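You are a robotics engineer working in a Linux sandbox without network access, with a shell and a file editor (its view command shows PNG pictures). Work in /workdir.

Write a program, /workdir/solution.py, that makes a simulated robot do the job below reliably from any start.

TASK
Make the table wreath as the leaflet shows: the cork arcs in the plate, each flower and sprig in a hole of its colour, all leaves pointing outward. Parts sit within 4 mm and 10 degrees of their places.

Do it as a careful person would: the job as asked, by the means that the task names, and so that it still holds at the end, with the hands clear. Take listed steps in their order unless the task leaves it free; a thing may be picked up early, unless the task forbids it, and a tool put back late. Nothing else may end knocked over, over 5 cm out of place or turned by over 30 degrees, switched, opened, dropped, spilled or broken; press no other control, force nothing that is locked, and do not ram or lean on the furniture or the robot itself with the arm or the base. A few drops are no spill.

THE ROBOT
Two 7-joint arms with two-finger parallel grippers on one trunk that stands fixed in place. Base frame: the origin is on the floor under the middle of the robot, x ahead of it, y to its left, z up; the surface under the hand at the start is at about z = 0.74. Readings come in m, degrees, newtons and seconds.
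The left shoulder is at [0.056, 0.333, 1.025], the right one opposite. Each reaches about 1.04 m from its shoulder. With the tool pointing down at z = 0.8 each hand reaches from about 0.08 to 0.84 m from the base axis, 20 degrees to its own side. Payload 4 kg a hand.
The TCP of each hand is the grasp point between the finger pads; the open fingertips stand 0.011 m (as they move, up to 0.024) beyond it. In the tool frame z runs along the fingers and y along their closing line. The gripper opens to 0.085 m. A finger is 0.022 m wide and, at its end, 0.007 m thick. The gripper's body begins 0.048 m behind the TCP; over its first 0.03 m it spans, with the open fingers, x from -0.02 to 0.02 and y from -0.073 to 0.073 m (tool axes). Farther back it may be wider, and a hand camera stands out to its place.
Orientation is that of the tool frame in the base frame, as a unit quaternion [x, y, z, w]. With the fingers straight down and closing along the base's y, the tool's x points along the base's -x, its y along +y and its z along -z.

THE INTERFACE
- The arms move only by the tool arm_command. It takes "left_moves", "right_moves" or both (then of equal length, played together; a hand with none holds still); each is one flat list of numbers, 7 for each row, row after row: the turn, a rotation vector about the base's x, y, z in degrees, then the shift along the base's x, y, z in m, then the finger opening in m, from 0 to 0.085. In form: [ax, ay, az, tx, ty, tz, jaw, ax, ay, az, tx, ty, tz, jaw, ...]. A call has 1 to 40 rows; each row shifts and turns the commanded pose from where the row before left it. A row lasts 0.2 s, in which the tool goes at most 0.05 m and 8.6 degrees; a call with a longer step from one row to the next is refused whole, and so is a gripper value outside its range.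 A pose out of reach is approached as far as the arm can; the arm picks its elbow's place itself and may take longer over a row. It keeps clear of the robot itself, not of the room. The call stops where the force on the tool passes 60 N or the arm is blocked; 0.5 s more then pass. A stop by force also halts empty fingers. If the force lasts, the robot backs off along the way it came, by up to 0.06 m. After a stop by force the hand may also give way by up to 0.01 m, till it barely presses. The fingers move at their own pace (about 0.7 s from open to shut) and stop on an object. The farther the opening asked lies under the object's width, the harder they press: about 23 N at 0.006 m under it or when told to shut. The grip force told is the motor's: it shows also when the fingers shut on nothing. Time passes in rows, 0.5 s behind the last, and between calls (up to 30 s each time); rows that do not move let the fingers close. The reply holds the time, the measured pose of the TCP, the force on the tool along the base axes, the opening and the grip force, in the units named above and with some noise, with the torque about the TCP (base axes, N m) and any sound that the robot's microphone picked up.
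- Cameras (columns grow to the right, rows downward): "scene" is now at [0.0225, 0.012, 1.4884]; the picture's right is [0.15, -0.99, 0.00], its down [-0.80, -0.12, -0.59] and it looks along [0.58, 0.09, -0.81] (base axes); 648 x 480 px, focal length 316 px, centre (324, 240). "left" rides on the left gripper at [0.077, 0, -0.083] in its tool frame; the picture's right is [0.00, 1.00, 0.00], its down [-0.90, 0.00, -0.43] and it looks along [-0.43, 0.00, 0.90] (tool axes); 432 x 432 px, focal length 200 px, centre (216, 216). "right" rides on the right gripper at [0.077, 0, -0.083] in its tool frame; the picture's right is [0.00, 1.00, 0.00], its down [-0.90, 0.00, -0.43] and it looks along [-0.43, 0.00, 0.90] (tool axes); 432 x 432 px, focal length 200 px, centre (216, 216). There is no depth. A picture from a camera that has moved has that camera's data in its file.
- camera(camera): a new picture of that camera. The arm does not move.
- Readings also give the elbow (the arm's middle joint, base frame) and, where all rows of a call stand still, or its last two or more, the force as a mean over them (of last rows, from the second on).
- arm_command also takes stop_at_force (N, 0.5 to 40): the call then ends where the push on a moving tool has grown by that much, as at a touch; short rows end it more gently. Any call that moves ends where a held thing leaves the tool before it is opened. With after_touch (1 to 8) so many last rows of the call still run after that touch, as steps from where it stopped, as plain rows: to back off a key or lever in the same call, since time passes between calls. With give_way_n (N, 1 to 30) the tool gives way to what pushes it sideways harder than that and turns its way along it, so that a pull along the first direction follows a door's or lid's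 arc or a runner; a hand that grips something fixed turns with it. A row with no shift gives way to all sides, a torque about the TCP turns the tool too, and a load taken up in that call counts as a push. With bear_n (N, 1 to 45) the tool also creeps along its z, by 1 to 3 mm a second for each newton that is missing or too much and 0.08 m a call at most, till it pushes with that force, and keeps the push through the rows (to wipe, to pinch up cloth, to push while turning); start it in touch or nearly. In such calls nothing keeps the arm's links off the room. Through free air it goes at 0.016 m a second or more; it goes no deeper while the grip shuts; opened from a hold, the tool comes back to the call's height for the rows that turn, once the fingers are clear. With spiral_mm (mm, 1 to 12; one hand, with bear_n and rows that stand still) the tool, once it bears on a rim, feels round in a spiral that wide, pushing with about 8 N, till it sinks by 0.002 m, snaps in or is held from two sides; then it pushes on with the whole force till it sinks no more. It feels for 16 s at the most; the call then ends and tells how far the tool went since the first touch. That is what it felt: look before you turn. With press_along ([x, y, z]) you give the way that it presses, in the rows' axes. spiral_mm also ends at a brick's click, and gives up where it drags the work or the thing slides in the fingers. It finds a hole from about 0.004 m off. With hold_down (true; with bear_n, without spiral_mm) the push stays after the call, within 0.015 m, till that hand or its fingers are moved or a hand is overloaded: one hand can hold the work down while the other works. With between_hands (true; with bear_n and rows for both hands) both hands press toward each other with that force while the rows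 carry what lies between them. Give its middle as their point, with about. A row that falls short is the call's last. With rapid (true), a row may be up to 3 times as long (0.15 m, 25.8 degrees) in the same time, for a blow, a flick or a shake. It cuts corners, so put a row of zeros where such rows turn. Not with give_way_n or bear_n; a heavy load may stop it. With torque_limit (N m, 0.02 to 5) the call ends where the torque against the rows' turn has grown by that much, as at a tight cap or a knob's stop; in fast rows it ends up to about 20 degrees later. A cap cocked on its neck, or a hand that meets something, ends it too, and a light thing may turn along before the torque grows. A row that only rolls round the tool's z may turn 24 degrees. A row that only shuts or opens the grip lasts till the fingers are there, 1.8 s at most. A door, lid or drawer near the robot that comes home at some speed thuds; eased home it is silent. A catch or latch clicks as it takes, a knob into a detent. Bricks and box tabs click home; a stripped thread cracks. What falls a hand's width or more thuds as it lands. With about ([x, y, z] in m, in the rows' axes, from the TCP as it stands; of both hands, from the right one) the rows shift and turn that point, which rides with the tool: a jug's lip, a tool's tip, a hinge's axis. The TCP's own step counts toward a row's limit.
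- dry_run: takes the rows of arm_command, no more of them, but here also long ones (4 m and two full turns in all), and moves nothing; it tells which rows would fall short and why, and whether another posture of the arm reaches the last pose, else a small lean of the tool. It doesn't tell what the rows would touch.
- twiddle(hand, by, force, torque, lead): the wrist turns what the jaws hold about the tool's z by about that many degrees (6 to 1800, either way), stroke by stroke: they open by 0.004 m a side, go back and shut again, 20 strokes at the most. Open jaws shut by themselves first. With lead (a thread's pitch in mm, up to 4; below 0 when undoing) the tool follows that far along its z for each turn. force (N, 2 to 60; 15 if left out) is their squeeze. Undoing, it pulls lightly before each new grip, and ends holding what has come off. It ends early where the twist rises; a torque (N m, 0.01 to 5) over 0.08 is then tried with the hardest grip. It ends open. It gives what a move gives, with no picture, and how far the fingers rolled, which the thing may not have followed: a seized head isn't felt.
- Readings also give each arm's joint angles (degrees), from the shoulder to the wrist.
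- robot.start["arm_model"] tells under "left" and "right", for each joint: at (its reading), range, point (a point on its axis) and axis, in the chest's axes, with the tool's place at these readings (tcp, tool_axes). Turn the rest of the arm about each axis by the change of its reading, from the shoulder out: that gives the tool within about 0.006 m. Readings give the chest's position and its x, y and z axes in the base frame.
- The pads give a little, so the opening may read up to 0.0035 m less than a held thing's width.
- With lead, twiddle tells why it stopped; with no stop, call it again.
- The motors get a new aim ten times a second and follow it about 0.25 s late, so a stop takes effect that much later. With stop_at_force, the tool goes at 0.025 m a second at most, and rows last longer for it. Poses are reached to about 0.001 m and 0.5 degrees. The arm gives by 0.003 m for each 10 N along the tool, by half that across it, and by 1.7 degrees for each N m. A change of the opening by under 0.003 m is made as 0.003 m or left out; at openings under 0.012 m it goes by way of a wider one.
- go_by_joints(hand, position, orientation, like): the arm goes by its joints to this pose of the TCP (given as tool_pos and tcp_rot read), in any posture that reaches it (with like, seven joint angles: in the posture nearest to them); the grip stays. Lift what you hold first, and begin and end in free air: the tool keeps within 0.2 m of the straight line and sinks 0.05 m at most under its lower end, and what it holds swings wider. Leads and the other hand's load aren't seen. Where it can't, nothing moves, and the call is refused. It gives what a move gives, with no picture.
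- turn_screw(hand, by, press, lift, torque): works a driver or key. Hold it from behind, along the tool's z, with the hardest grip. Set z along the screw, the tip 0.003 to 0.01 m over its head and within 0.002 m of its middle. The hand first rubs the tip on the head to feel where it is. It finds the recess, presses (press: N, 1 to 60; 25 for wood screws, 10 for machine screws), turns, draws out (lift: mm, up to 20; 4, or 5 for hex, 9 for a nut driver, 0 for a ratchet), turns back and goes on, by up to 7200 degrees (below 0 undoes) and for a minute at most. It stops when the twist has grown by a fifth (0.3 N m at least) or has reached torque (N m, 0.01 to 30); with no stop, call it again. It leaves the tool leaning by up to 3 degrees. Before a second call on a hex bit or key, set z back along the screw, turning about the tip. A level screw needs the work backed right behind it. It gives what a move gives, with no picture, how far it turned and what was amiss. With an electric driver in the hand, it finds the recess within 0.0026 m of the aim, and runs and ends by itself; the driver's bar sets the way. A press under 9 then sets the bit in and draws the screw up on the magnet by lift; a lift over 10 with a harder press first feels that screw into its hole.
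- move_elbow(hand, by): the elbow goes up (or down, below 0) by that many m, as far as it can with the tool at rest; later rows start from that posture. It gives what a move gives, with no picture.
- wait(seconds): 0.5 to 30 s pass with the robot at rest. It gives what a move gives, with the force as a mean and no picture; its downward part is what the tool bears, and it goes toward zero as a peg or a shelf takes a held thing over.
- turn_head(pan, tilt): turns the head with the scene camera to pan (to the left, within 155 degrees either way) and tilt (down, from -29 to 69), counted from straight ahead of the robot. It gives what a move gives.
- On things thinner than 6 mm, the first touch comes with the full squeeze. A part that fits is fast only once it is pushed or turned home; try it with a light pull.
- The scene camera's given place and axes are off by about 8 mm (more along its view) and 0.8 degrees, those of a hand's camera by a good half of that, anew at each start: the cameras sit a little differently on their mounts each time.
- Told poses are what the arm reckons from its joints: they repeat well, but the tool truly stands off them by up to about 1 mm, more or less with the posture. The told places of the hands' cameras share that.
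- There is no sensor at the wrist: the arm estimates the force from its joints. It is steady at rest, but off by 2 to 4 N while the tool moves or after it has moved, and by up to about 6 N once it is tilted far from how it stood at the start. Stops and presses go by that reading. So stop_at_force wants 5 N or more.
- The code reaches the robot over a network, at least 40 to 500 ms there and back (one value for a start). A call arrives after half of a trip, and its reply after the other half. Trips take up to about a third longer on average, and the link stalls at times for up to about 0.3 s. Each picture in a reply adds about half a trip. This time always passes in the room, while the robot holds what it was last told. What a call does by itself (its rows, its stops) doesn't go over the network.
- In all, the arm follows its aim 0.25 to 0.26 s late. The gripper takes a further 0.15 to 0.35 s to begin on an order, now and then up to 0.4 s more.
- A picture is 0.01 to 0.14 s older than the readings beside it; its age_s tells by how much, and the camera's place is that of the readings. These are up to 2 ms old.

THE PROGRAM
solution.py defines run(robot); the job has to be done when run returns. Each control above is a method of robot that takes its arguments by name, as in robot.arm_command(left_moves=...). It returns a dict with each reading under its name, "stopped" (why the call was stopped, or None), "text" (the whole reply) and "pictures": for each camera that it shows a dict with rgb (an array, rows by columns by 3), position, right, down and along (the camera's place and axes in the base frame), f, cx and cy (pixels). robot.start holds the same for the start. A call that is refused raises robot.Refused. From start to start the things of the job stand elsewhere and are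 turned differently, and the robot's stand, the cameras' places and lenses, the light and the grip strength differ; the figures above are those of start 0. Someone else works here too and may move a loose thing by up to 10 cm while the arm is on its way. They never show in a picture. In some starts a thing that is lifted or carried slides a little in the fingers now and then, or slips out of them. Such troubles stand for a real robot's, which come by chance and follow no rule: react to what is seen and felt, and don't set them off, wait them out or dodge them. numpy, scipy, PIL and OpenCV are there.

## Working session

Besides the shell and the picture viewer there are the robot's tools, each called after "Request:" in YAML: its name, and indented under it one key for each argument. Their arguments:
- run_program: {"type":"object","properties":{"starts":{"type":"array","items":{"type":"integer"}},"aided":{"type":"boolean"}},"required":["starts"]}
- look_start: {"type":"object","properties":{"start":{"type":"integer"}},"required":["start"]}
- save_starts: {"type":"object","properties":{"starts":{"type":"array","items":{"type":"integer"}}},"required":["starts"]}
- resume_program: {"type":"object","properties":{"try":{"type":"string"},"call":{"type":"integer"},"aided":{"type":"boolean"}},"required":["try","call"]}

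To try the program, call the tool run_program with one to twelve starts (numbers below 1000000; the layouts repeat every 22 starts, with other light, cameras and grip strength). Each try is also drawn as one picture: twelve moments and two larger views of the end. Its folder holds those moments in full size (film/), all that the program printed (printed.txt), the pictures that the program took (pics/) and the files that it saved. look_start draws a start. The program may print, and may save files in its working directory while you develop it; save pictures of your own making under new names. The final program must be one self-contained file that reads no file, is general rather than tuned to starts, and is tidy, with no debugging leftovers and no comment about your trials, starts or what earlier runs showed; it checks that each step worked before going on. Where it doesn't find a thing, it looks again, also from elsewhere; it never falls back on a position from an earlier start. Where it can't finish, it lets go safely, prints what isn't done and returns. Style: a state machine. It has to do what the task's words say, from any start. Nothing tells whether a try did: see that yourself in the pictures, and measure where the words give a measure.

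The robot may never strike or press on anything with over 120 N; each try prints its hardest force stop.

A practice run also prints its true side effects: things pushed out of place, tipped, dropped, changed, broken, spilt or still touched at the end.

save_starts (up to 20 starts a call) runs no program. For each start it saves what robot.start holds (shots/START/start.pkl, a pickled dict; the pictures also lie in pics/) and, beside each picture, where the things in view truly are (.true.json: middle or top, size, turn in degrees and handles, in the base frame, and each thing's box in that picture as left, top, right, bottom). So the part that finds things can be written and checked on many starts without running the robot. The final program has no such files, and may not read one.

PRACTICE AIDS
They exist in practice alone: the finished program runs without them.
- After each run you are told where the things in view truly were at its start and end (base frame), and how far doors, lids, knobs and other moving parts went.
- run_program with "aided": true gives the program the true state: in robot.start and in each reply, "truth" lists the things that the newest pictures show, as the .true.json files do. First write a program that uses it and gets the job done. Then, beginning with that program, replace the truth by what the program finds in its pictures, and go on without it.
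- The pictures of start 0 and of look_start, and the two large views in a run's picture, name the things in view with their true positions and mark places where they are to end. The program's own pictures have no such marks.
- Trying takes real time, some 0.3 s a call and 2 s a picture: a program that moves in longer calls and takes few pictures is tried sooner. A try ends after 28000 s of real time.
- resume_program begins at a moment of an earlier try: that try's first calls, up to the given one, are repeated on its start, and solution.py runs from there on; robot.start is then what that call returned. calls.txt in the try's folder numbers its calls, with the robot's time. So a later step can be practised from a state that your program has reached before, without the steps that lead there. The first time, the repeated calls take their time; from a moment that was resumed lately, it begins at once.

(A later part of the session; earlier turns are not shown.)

```bash
cd /workdir && tail -2 tmp/truths.txt; cat tools/fscore.py; cat tools/ftop.py; ls runs/047_start306; cat runs/047_start306/printed.txt | tail -5
```

```text
036_start132 | 475 125 -90 | 414 186 45, 536 186 -45, 415 63 136, 536 65 -135 | 422 204, 527 48, 554 178, 397 71 | 382 144, 494 218, 568 107, 457 32 | 500 5 -76, 449 246 103, 596 150 12
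036_start137 | 416 132 -90 | 356 71 136, 475 192 -45, 476 71 -135, 354 191 45 | 337 78, 493 184, 362 209, 468 54 | 507 114, 433 224, 322 149, 398 39 | 441 11 -76, 295 106 -168, 518 64 -32
"""fscore.py: scores typed-in end truths (mm, degrees) of tmp/truths.txt: run | plate | arcs | roses | buttercups | sprigs"""
import sys, numpy as np
sys.path.insert(0,'/workdir/tools')
wrap=lambda d,p=360:(d+p/2)%p-p/2
def load():
    out={}
    for l in open('/workdir/tmp/truths.txt'):
        if l.strip():
            r,*g=l.split('|'); out[r.strip()]=[np.array([[float(x) for x in it.split()] for it in s.split(',')]) for s in g]
    return out
if __name__=='__main__':
  for r,(pl,arcs,roses,buts,sprigs) in load().items():
    if sys.argv[1:] and not any(r.startswith(a) for a in sys.argv[1:]): continue
    c,yaw=pl[0,:2],pl[0,2]
    def off(p,rad,ang,per):
        d=p[:,:2]-c; rr=np.hypot(*d.T); a=np.degrees(np.arctan2(d[:,1],d[:,0]))-yaw
        return np.hypot(rr-rad,np.radians(wrap(a-ang,per))*rr)
    print(r,'arc mm',off(arcs,85.3,45,90).max().round(1),'deg',np.abs(wrap(arcs[:,2]-yaw-45,90)).max(),
          '| rose',len(roses),off(roses,94,33.75,90).max().round(1),'| buttercup',len(buts),off(buts,94,78.75,90).max().round(1),
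          '| sprig twist',np.abs(wrap(sprigs[:,2]-yaw-11.25,45)).round(1))
"""ftop.py PREFIX : the wreath of each run from above (last pictures, rectified), with the outward lines and +-10 degrees"""
import sys, json, cv2, numpy as np
sys.path.insert(0,'/workdir/tools')
from fpics import listing
from fscore import load
S=520; k=S/0.36; ims=[]
for run,(pl,*_) in load().items():
    if not any(run.startswith(a) for a in sys.argv[1:]): continue
    c,yaw=pl[0,:2]/1000,pl[0,2]; M=listing(run); best=None
    u,v=np.meshgrid(np.arange(S)-S/2,np.arange(S)-S/2); P=np.stack([c[0]-v/k,c[1]-u/k,0*u+0.781],-1)
    for n in sorted(M)[-6:]:
        j=json.load(open(M[n][:-3]+'json')); d=P-np.array(j['position']); z=d@j['along']
        px=(j['cx']+j['f']*(d@j['right'])/z).astype(np.float32); py=(j['cy']+j['f']*(d@j['down'])/z).astype(np.float32)
        w=cv2.remap(cv2.imread(M[n]),px,py,cv2.INTER_CUBIC); r=np.hypot(u,v)/k
        sc=(w.max(2)[(r>0.13)&(r<0.16)]>45).mean()-3*np.hypot(*(np.array(j['position'])[:2]-c))/10
        if best is None or sc>best[0]: best=(sc,w)
    w=best[1]; pt=lambda p:(int(S/2-p[1]*k),int(S/2-p[0]*k)); h=lambda a:np.array([np.cos(np.radians(a)),np.sin(np.radians(a))])
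    for a in yaw+11.25+45*np.arange(8):
        for t,col in ((0,(255,255,255)),(-10,(255,0,0)),(10,(255,0,0))): cv2.line(w,pt(0.098*h(a)+0.06*h(a+t)),pt(0.098*h(a)+0.078*h(a+t)),col,1,cv2.LINE_AA)
    cv2.putText(w,run,(4,16),0,0.5,(255,255,0),1); ims.append(w)
ims+=[np.zeros_like(ims[0])]*(-len(ims)%3)
cv2.imwrite('/workdir/tmp/a.png',np.vstack([np.hstack(ims[i:i+3]) for i in range(0,len(ims),3)]))
calls.txt
film
film.png
pics
printed.txt
solution.py
fetch_arc: the thing has left the fingers
fetch_part: the thing has left the fingers
trying another way: no clear way for the left hand
trying another way: no clear way for the left hand
The wreath is made.
```

```bash
cd /workdir && cat >> tmp/truths.txt <<'E'
043_start300 | 517 -36 2 | 576 26 -44, 455 21 47, 459 -99 137, 580 -95 -133 | 573 -113, 441 -92, 463 40, 594 18 | 534 57, 424 -22, 502 -130, 611 -51 | 489 83 104, 398 -67 -162, 547 -157 -76
043_start301 | 458 -18 -89 | 516 44 -44, 396 42 46, 398 -79 136, 519 -76 -133 | 380 -72, 511 -95, 404 60, 534 37 | 550 -33, 365 0, 474 75 | 337 -45 -164, 524 87 58, 390 -122 -124, 578 10 13
043_start302 | 477 -77 -81 | 528 -8 -36, 408 -26 54, 547 -126 -126, 428 -146 144 | 548 -13, 413 -7, 542 -145, 409 -140 | 482 18, 383 -72, 475 -170, 572 -79 | 530 35 66, 363 -120 -159, 522 -191 -67
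043_start303 | 622 -83 -89 | 560 -24 47, 681 -21 -44, 683 -141 -133, 562 -144 136 | 676 -160, 567 -6, 699 -28, 543 -136 | 604 -176, 528 -66, 714 -99, 639 11 | 649 -203 -76, 725 -148 -32, 516 -18 151
043_start304 | 471 -26 -179 | 531 35 -44, 409 33 46, 531 -85 -134, 410 -87 136 | 417 52, 523 -103, 392 -79, 549 27 | 489 67, 378 -9, 452 -118, 562 -43 | 539 77 57, 496 -146 -78, 403 -130 -121
043_start305 | 475 125 -90 | 416 64 135, 537 185 -46, 416 185 45, 536 65 -135 | 555 177, 528 47, 424 204, 398 72 | 458 32, 496 217, 569 107, 384 143 | 501 4 -78, 355 99 -165, 545 227 57
047_start306 | 487 34 176 | 430 98 41, 552 89 -49, 544 -30 -139, 424 -23 131 | 406 -14, 439 115, 569 80, 535 -48 | 395 58, 579 9, 463 -58, 512 124 | 610 48 5, 470 156 98, 412 -64 -128
047_start307 | 544 -27 -98 | 611 25 -53, 492 41 38, 596 -95 -143, 476 -79 128 | 502 58, 628 15, 459 -69, 585 -111 | 455 3, 514 -116, 633 -58, 574 63 | 536 97 94, 666 -19 4, 552 -150 -86
047_start308 | 475 125 -90 | 415 184 45, 536 184 -45, 415 63 136, 535 63 -135 | 422 202, 397 70, 554 176, 528 45 | 383 142, 493 215, 568 104, 457 31 | 499 3 -79, 449 244 105, 371 191 150
047_start309 | 501 -11 178 | 440 -69 133, 444 51 43, 560 -73 -137, 565 47 -48 | 422 -61, 452 69, 582 38, 552 -90 | 411 10, 525 80, 481 -103, 594 -32 | 430 -112 -125, 575 89 55, 402 60 146
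047_start311 | 534 -90 177 | 596 -34 -47, 471 -149 132, 475 -28 42, 592 -152 -138 | 583 -170, 454 -140, 484 -11, 614 -43 | 626 -112, 512 -183, 556 -1, 442 -69 | 513 31 101, 634 -162 -34, 656 -73 7
047_start312 | 473 -32 1 | 533 29 -44, 412 27 46, 415 -94 136, 534 -90 -134 | 551 21, 397 -86, 420 46, 526 -109 | 381 -15, 458 -125, 491 60, 565 -48 | 540 71 59, 354 -60 -165, 446 88 104
E
python3 tools/fscore.py 043 047; python3 tools/ftop.py 043; cp tmp/a.png tmp/b.png; python3 tools/ftop.py 047
```

```text
043_start300 arc mm 1.2 deg 1.0 | rose 4 1.3 | buttercup 4 1.9 | sprig twist [0.8 4.8 0.8]
043_start301 arc mm 1.4 deg 1.0 | rose 4 1.9 | buttercup 3 1.8 | sprig twist [3.8 0.8 1.2 0.8]
043_start302 arc mm 1.5 deg 0.0 | rose 4 2.0 | buttercup 4 2.0 | sprig twist [0.8 0.8 2.8]
043_start303 arc mm 1.3 deg 1.0 | rose 4 1.9 | buttercup 4 1.5 | sprig twist [1.8 0.8 3.8]
043_start304 arc mm 1.8 deg 0.0 | rose 4 1.9 | buttercup 4 2.3 | sprig twist [0.2 0.2 1.8]
043_start305 arc mm 1.7 deg 1.0 | rose 4 1.9 | buttercup 4 2.7 | sprig twist [0.8 3.8 0.8]
047_start306 arc mm 1.7 deg 0.0 | rose 4 1.5 | buttercup 4 1.5 | sprig twist [2.2 0.8 0.2]
047_start307 arc mm 1.3 deg 1.0 | rose 4 1.3 | buttercup 4 1.6 | sprig twist [0.8 0.8 0.8]
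047_start308 arc mm 1.7 deg 1.0 | rose 4 2.8 | buttercup 4 2.8 | sprig twist [0.2 3.8 3.8]
047_start309 arc mm 1.6 deg 1.0 | rose 4 1.8 | buttercup 4 2.5 | sprig twist [0.8 0.8 1.8]
047_start311 arc mm 2.4 deg 1.0 | rose 4 2.6 | buttercup 4 2.4 | sprig twist [2.8 2.8 1.2]
047_start312 arc mm 1.4 deg 0.0 | rose 4 1.3 | buttercup 4 1.8 | sprig twist [1.8 2.8 1.8]
```

View /workdir/tmp/b.png

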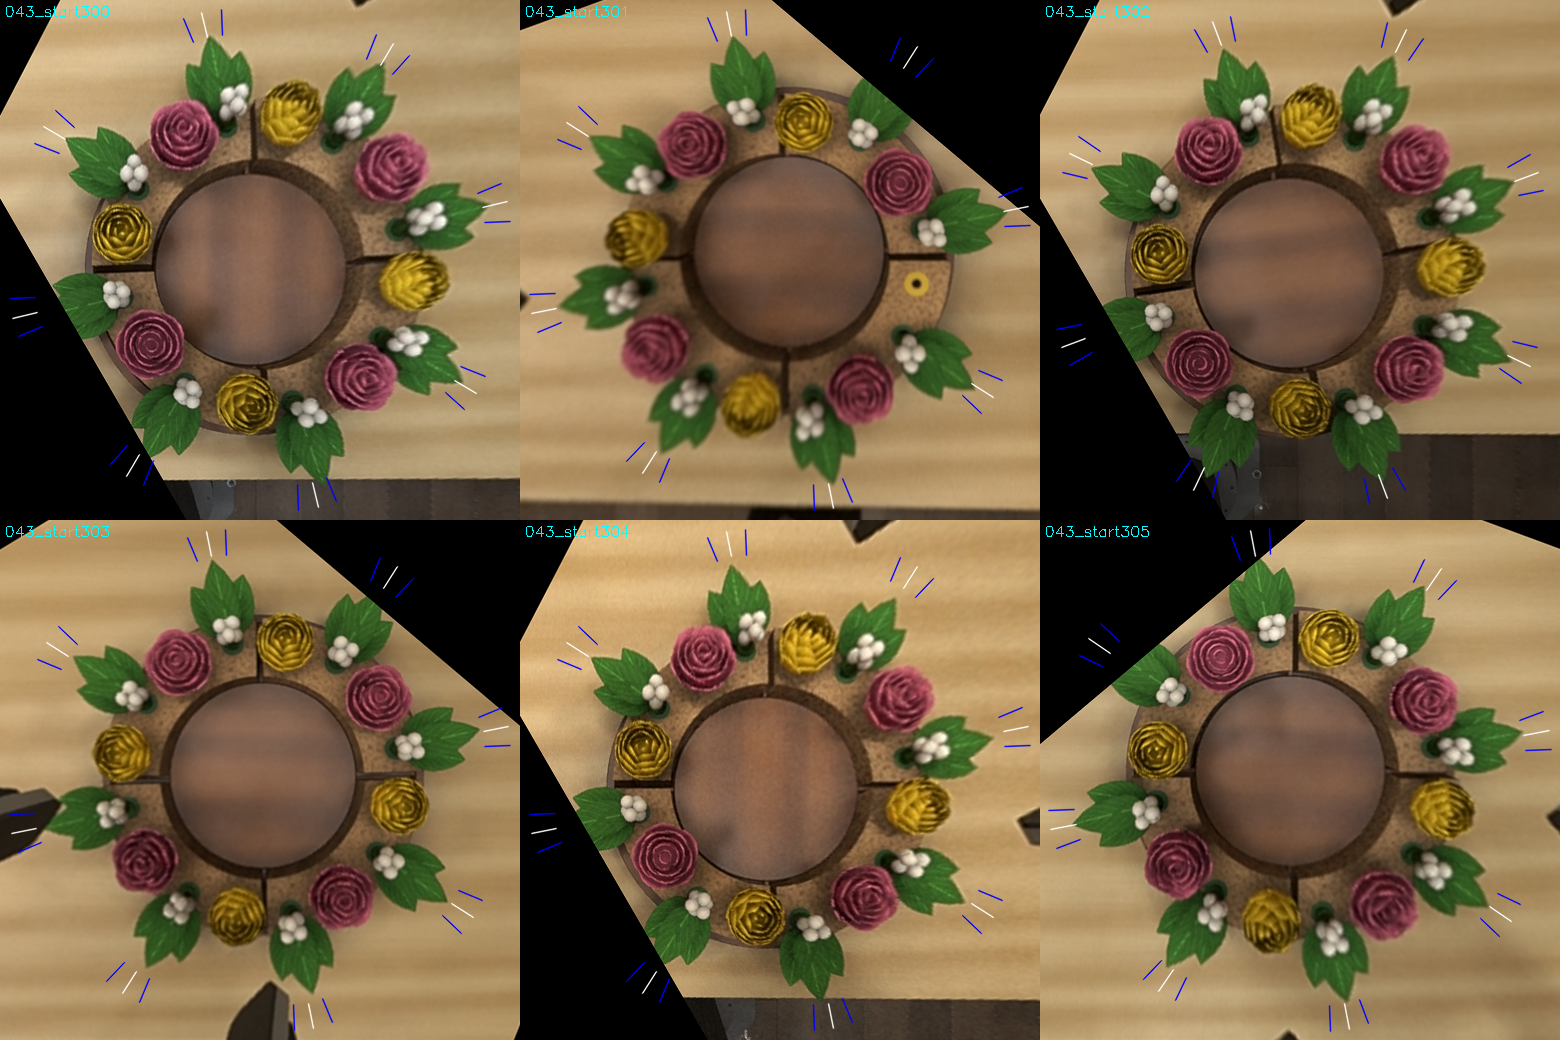

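View /workdir/tmp/a.png

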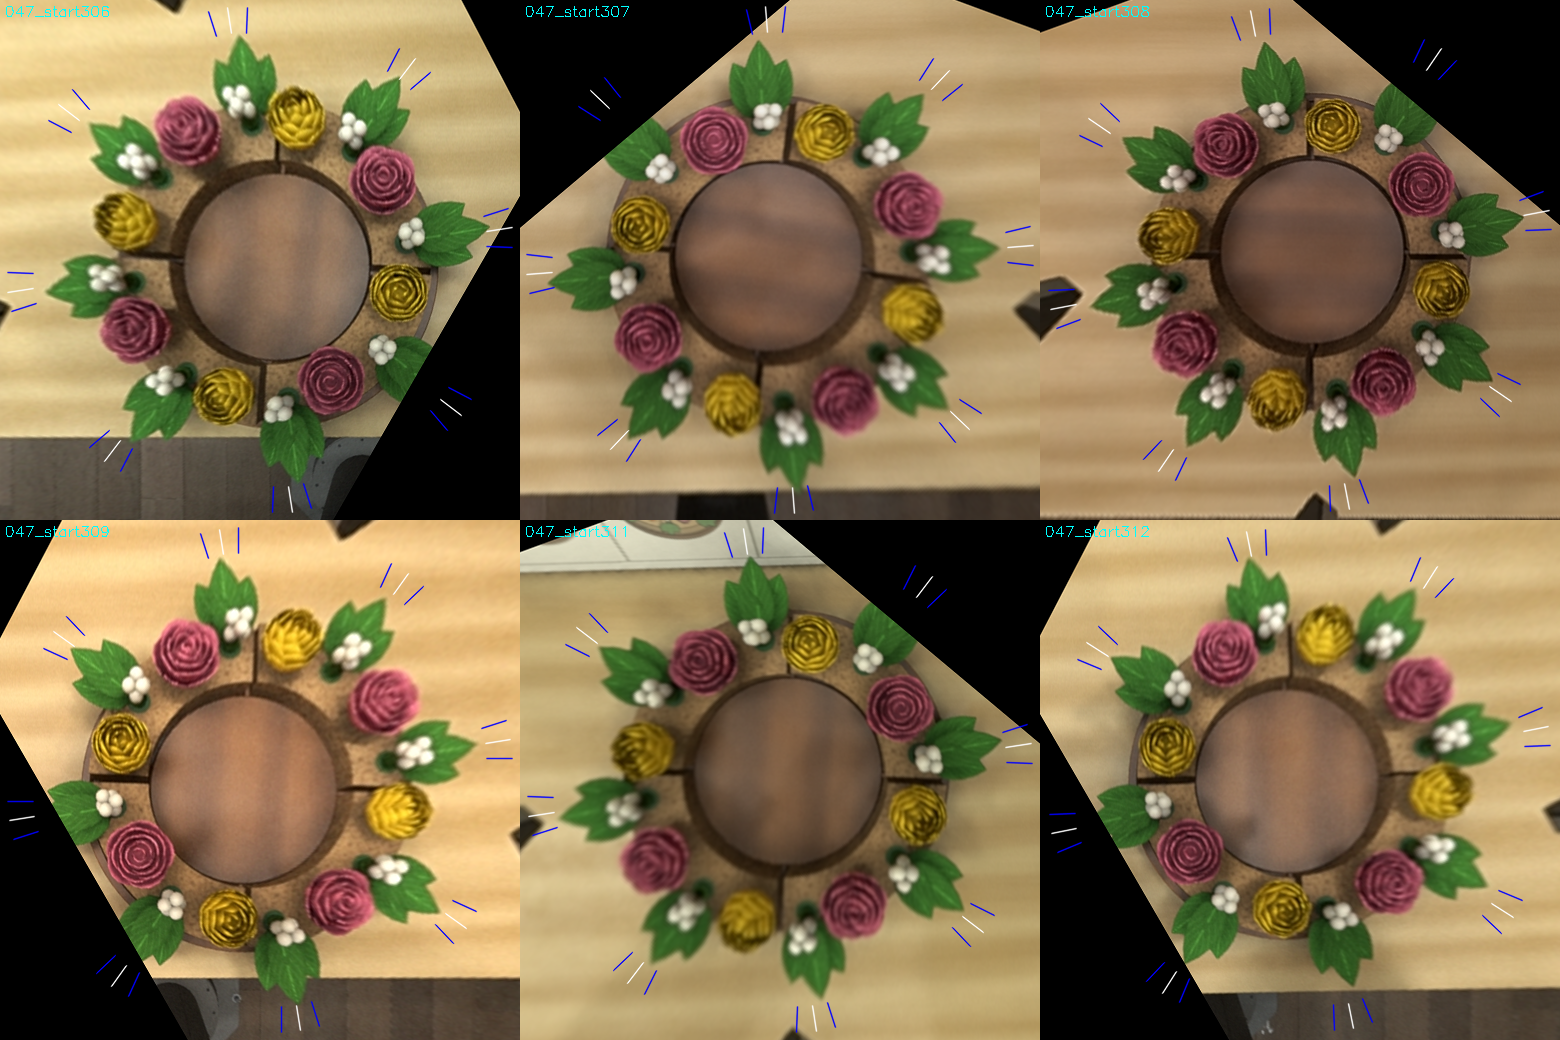

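```bash
cd /workdir && cmp solution.py runs/047_start312/solution.py && cmp solution.py runs/043_start300/solution.py && echo "solution.py is the file that was tried"; cat runs/043_*/printed.txt runs/047_*/printed.txt | sort | uniq -c | sort -rn
```

```text
solution.py is the file that was tried
     11 The wreath is made.
      6 fetch_part: no loose buttercup is known
      5 trying another way: no clear way for the right hand
      3 plant: the sprig has slid in the fingers
      2 trying another way: no clear way for the left hand
      2 fetch_part: the rose does not lie as it seemed to
      2 fetch_part: the buttercup is not where it was
      2 fetch_arc: the fingers did not get round the arc
      1 plant: the rose did not go into its hole
      1 fetch_part: the thing has left the fingers
      1 fetch_part: the rose is not where it was
      1 fetch_part: the fingers did not get round the crown
      1 fetch_arc: the thing has left the fingers
      1 Not done: 1 buttercup(s) not in place
```

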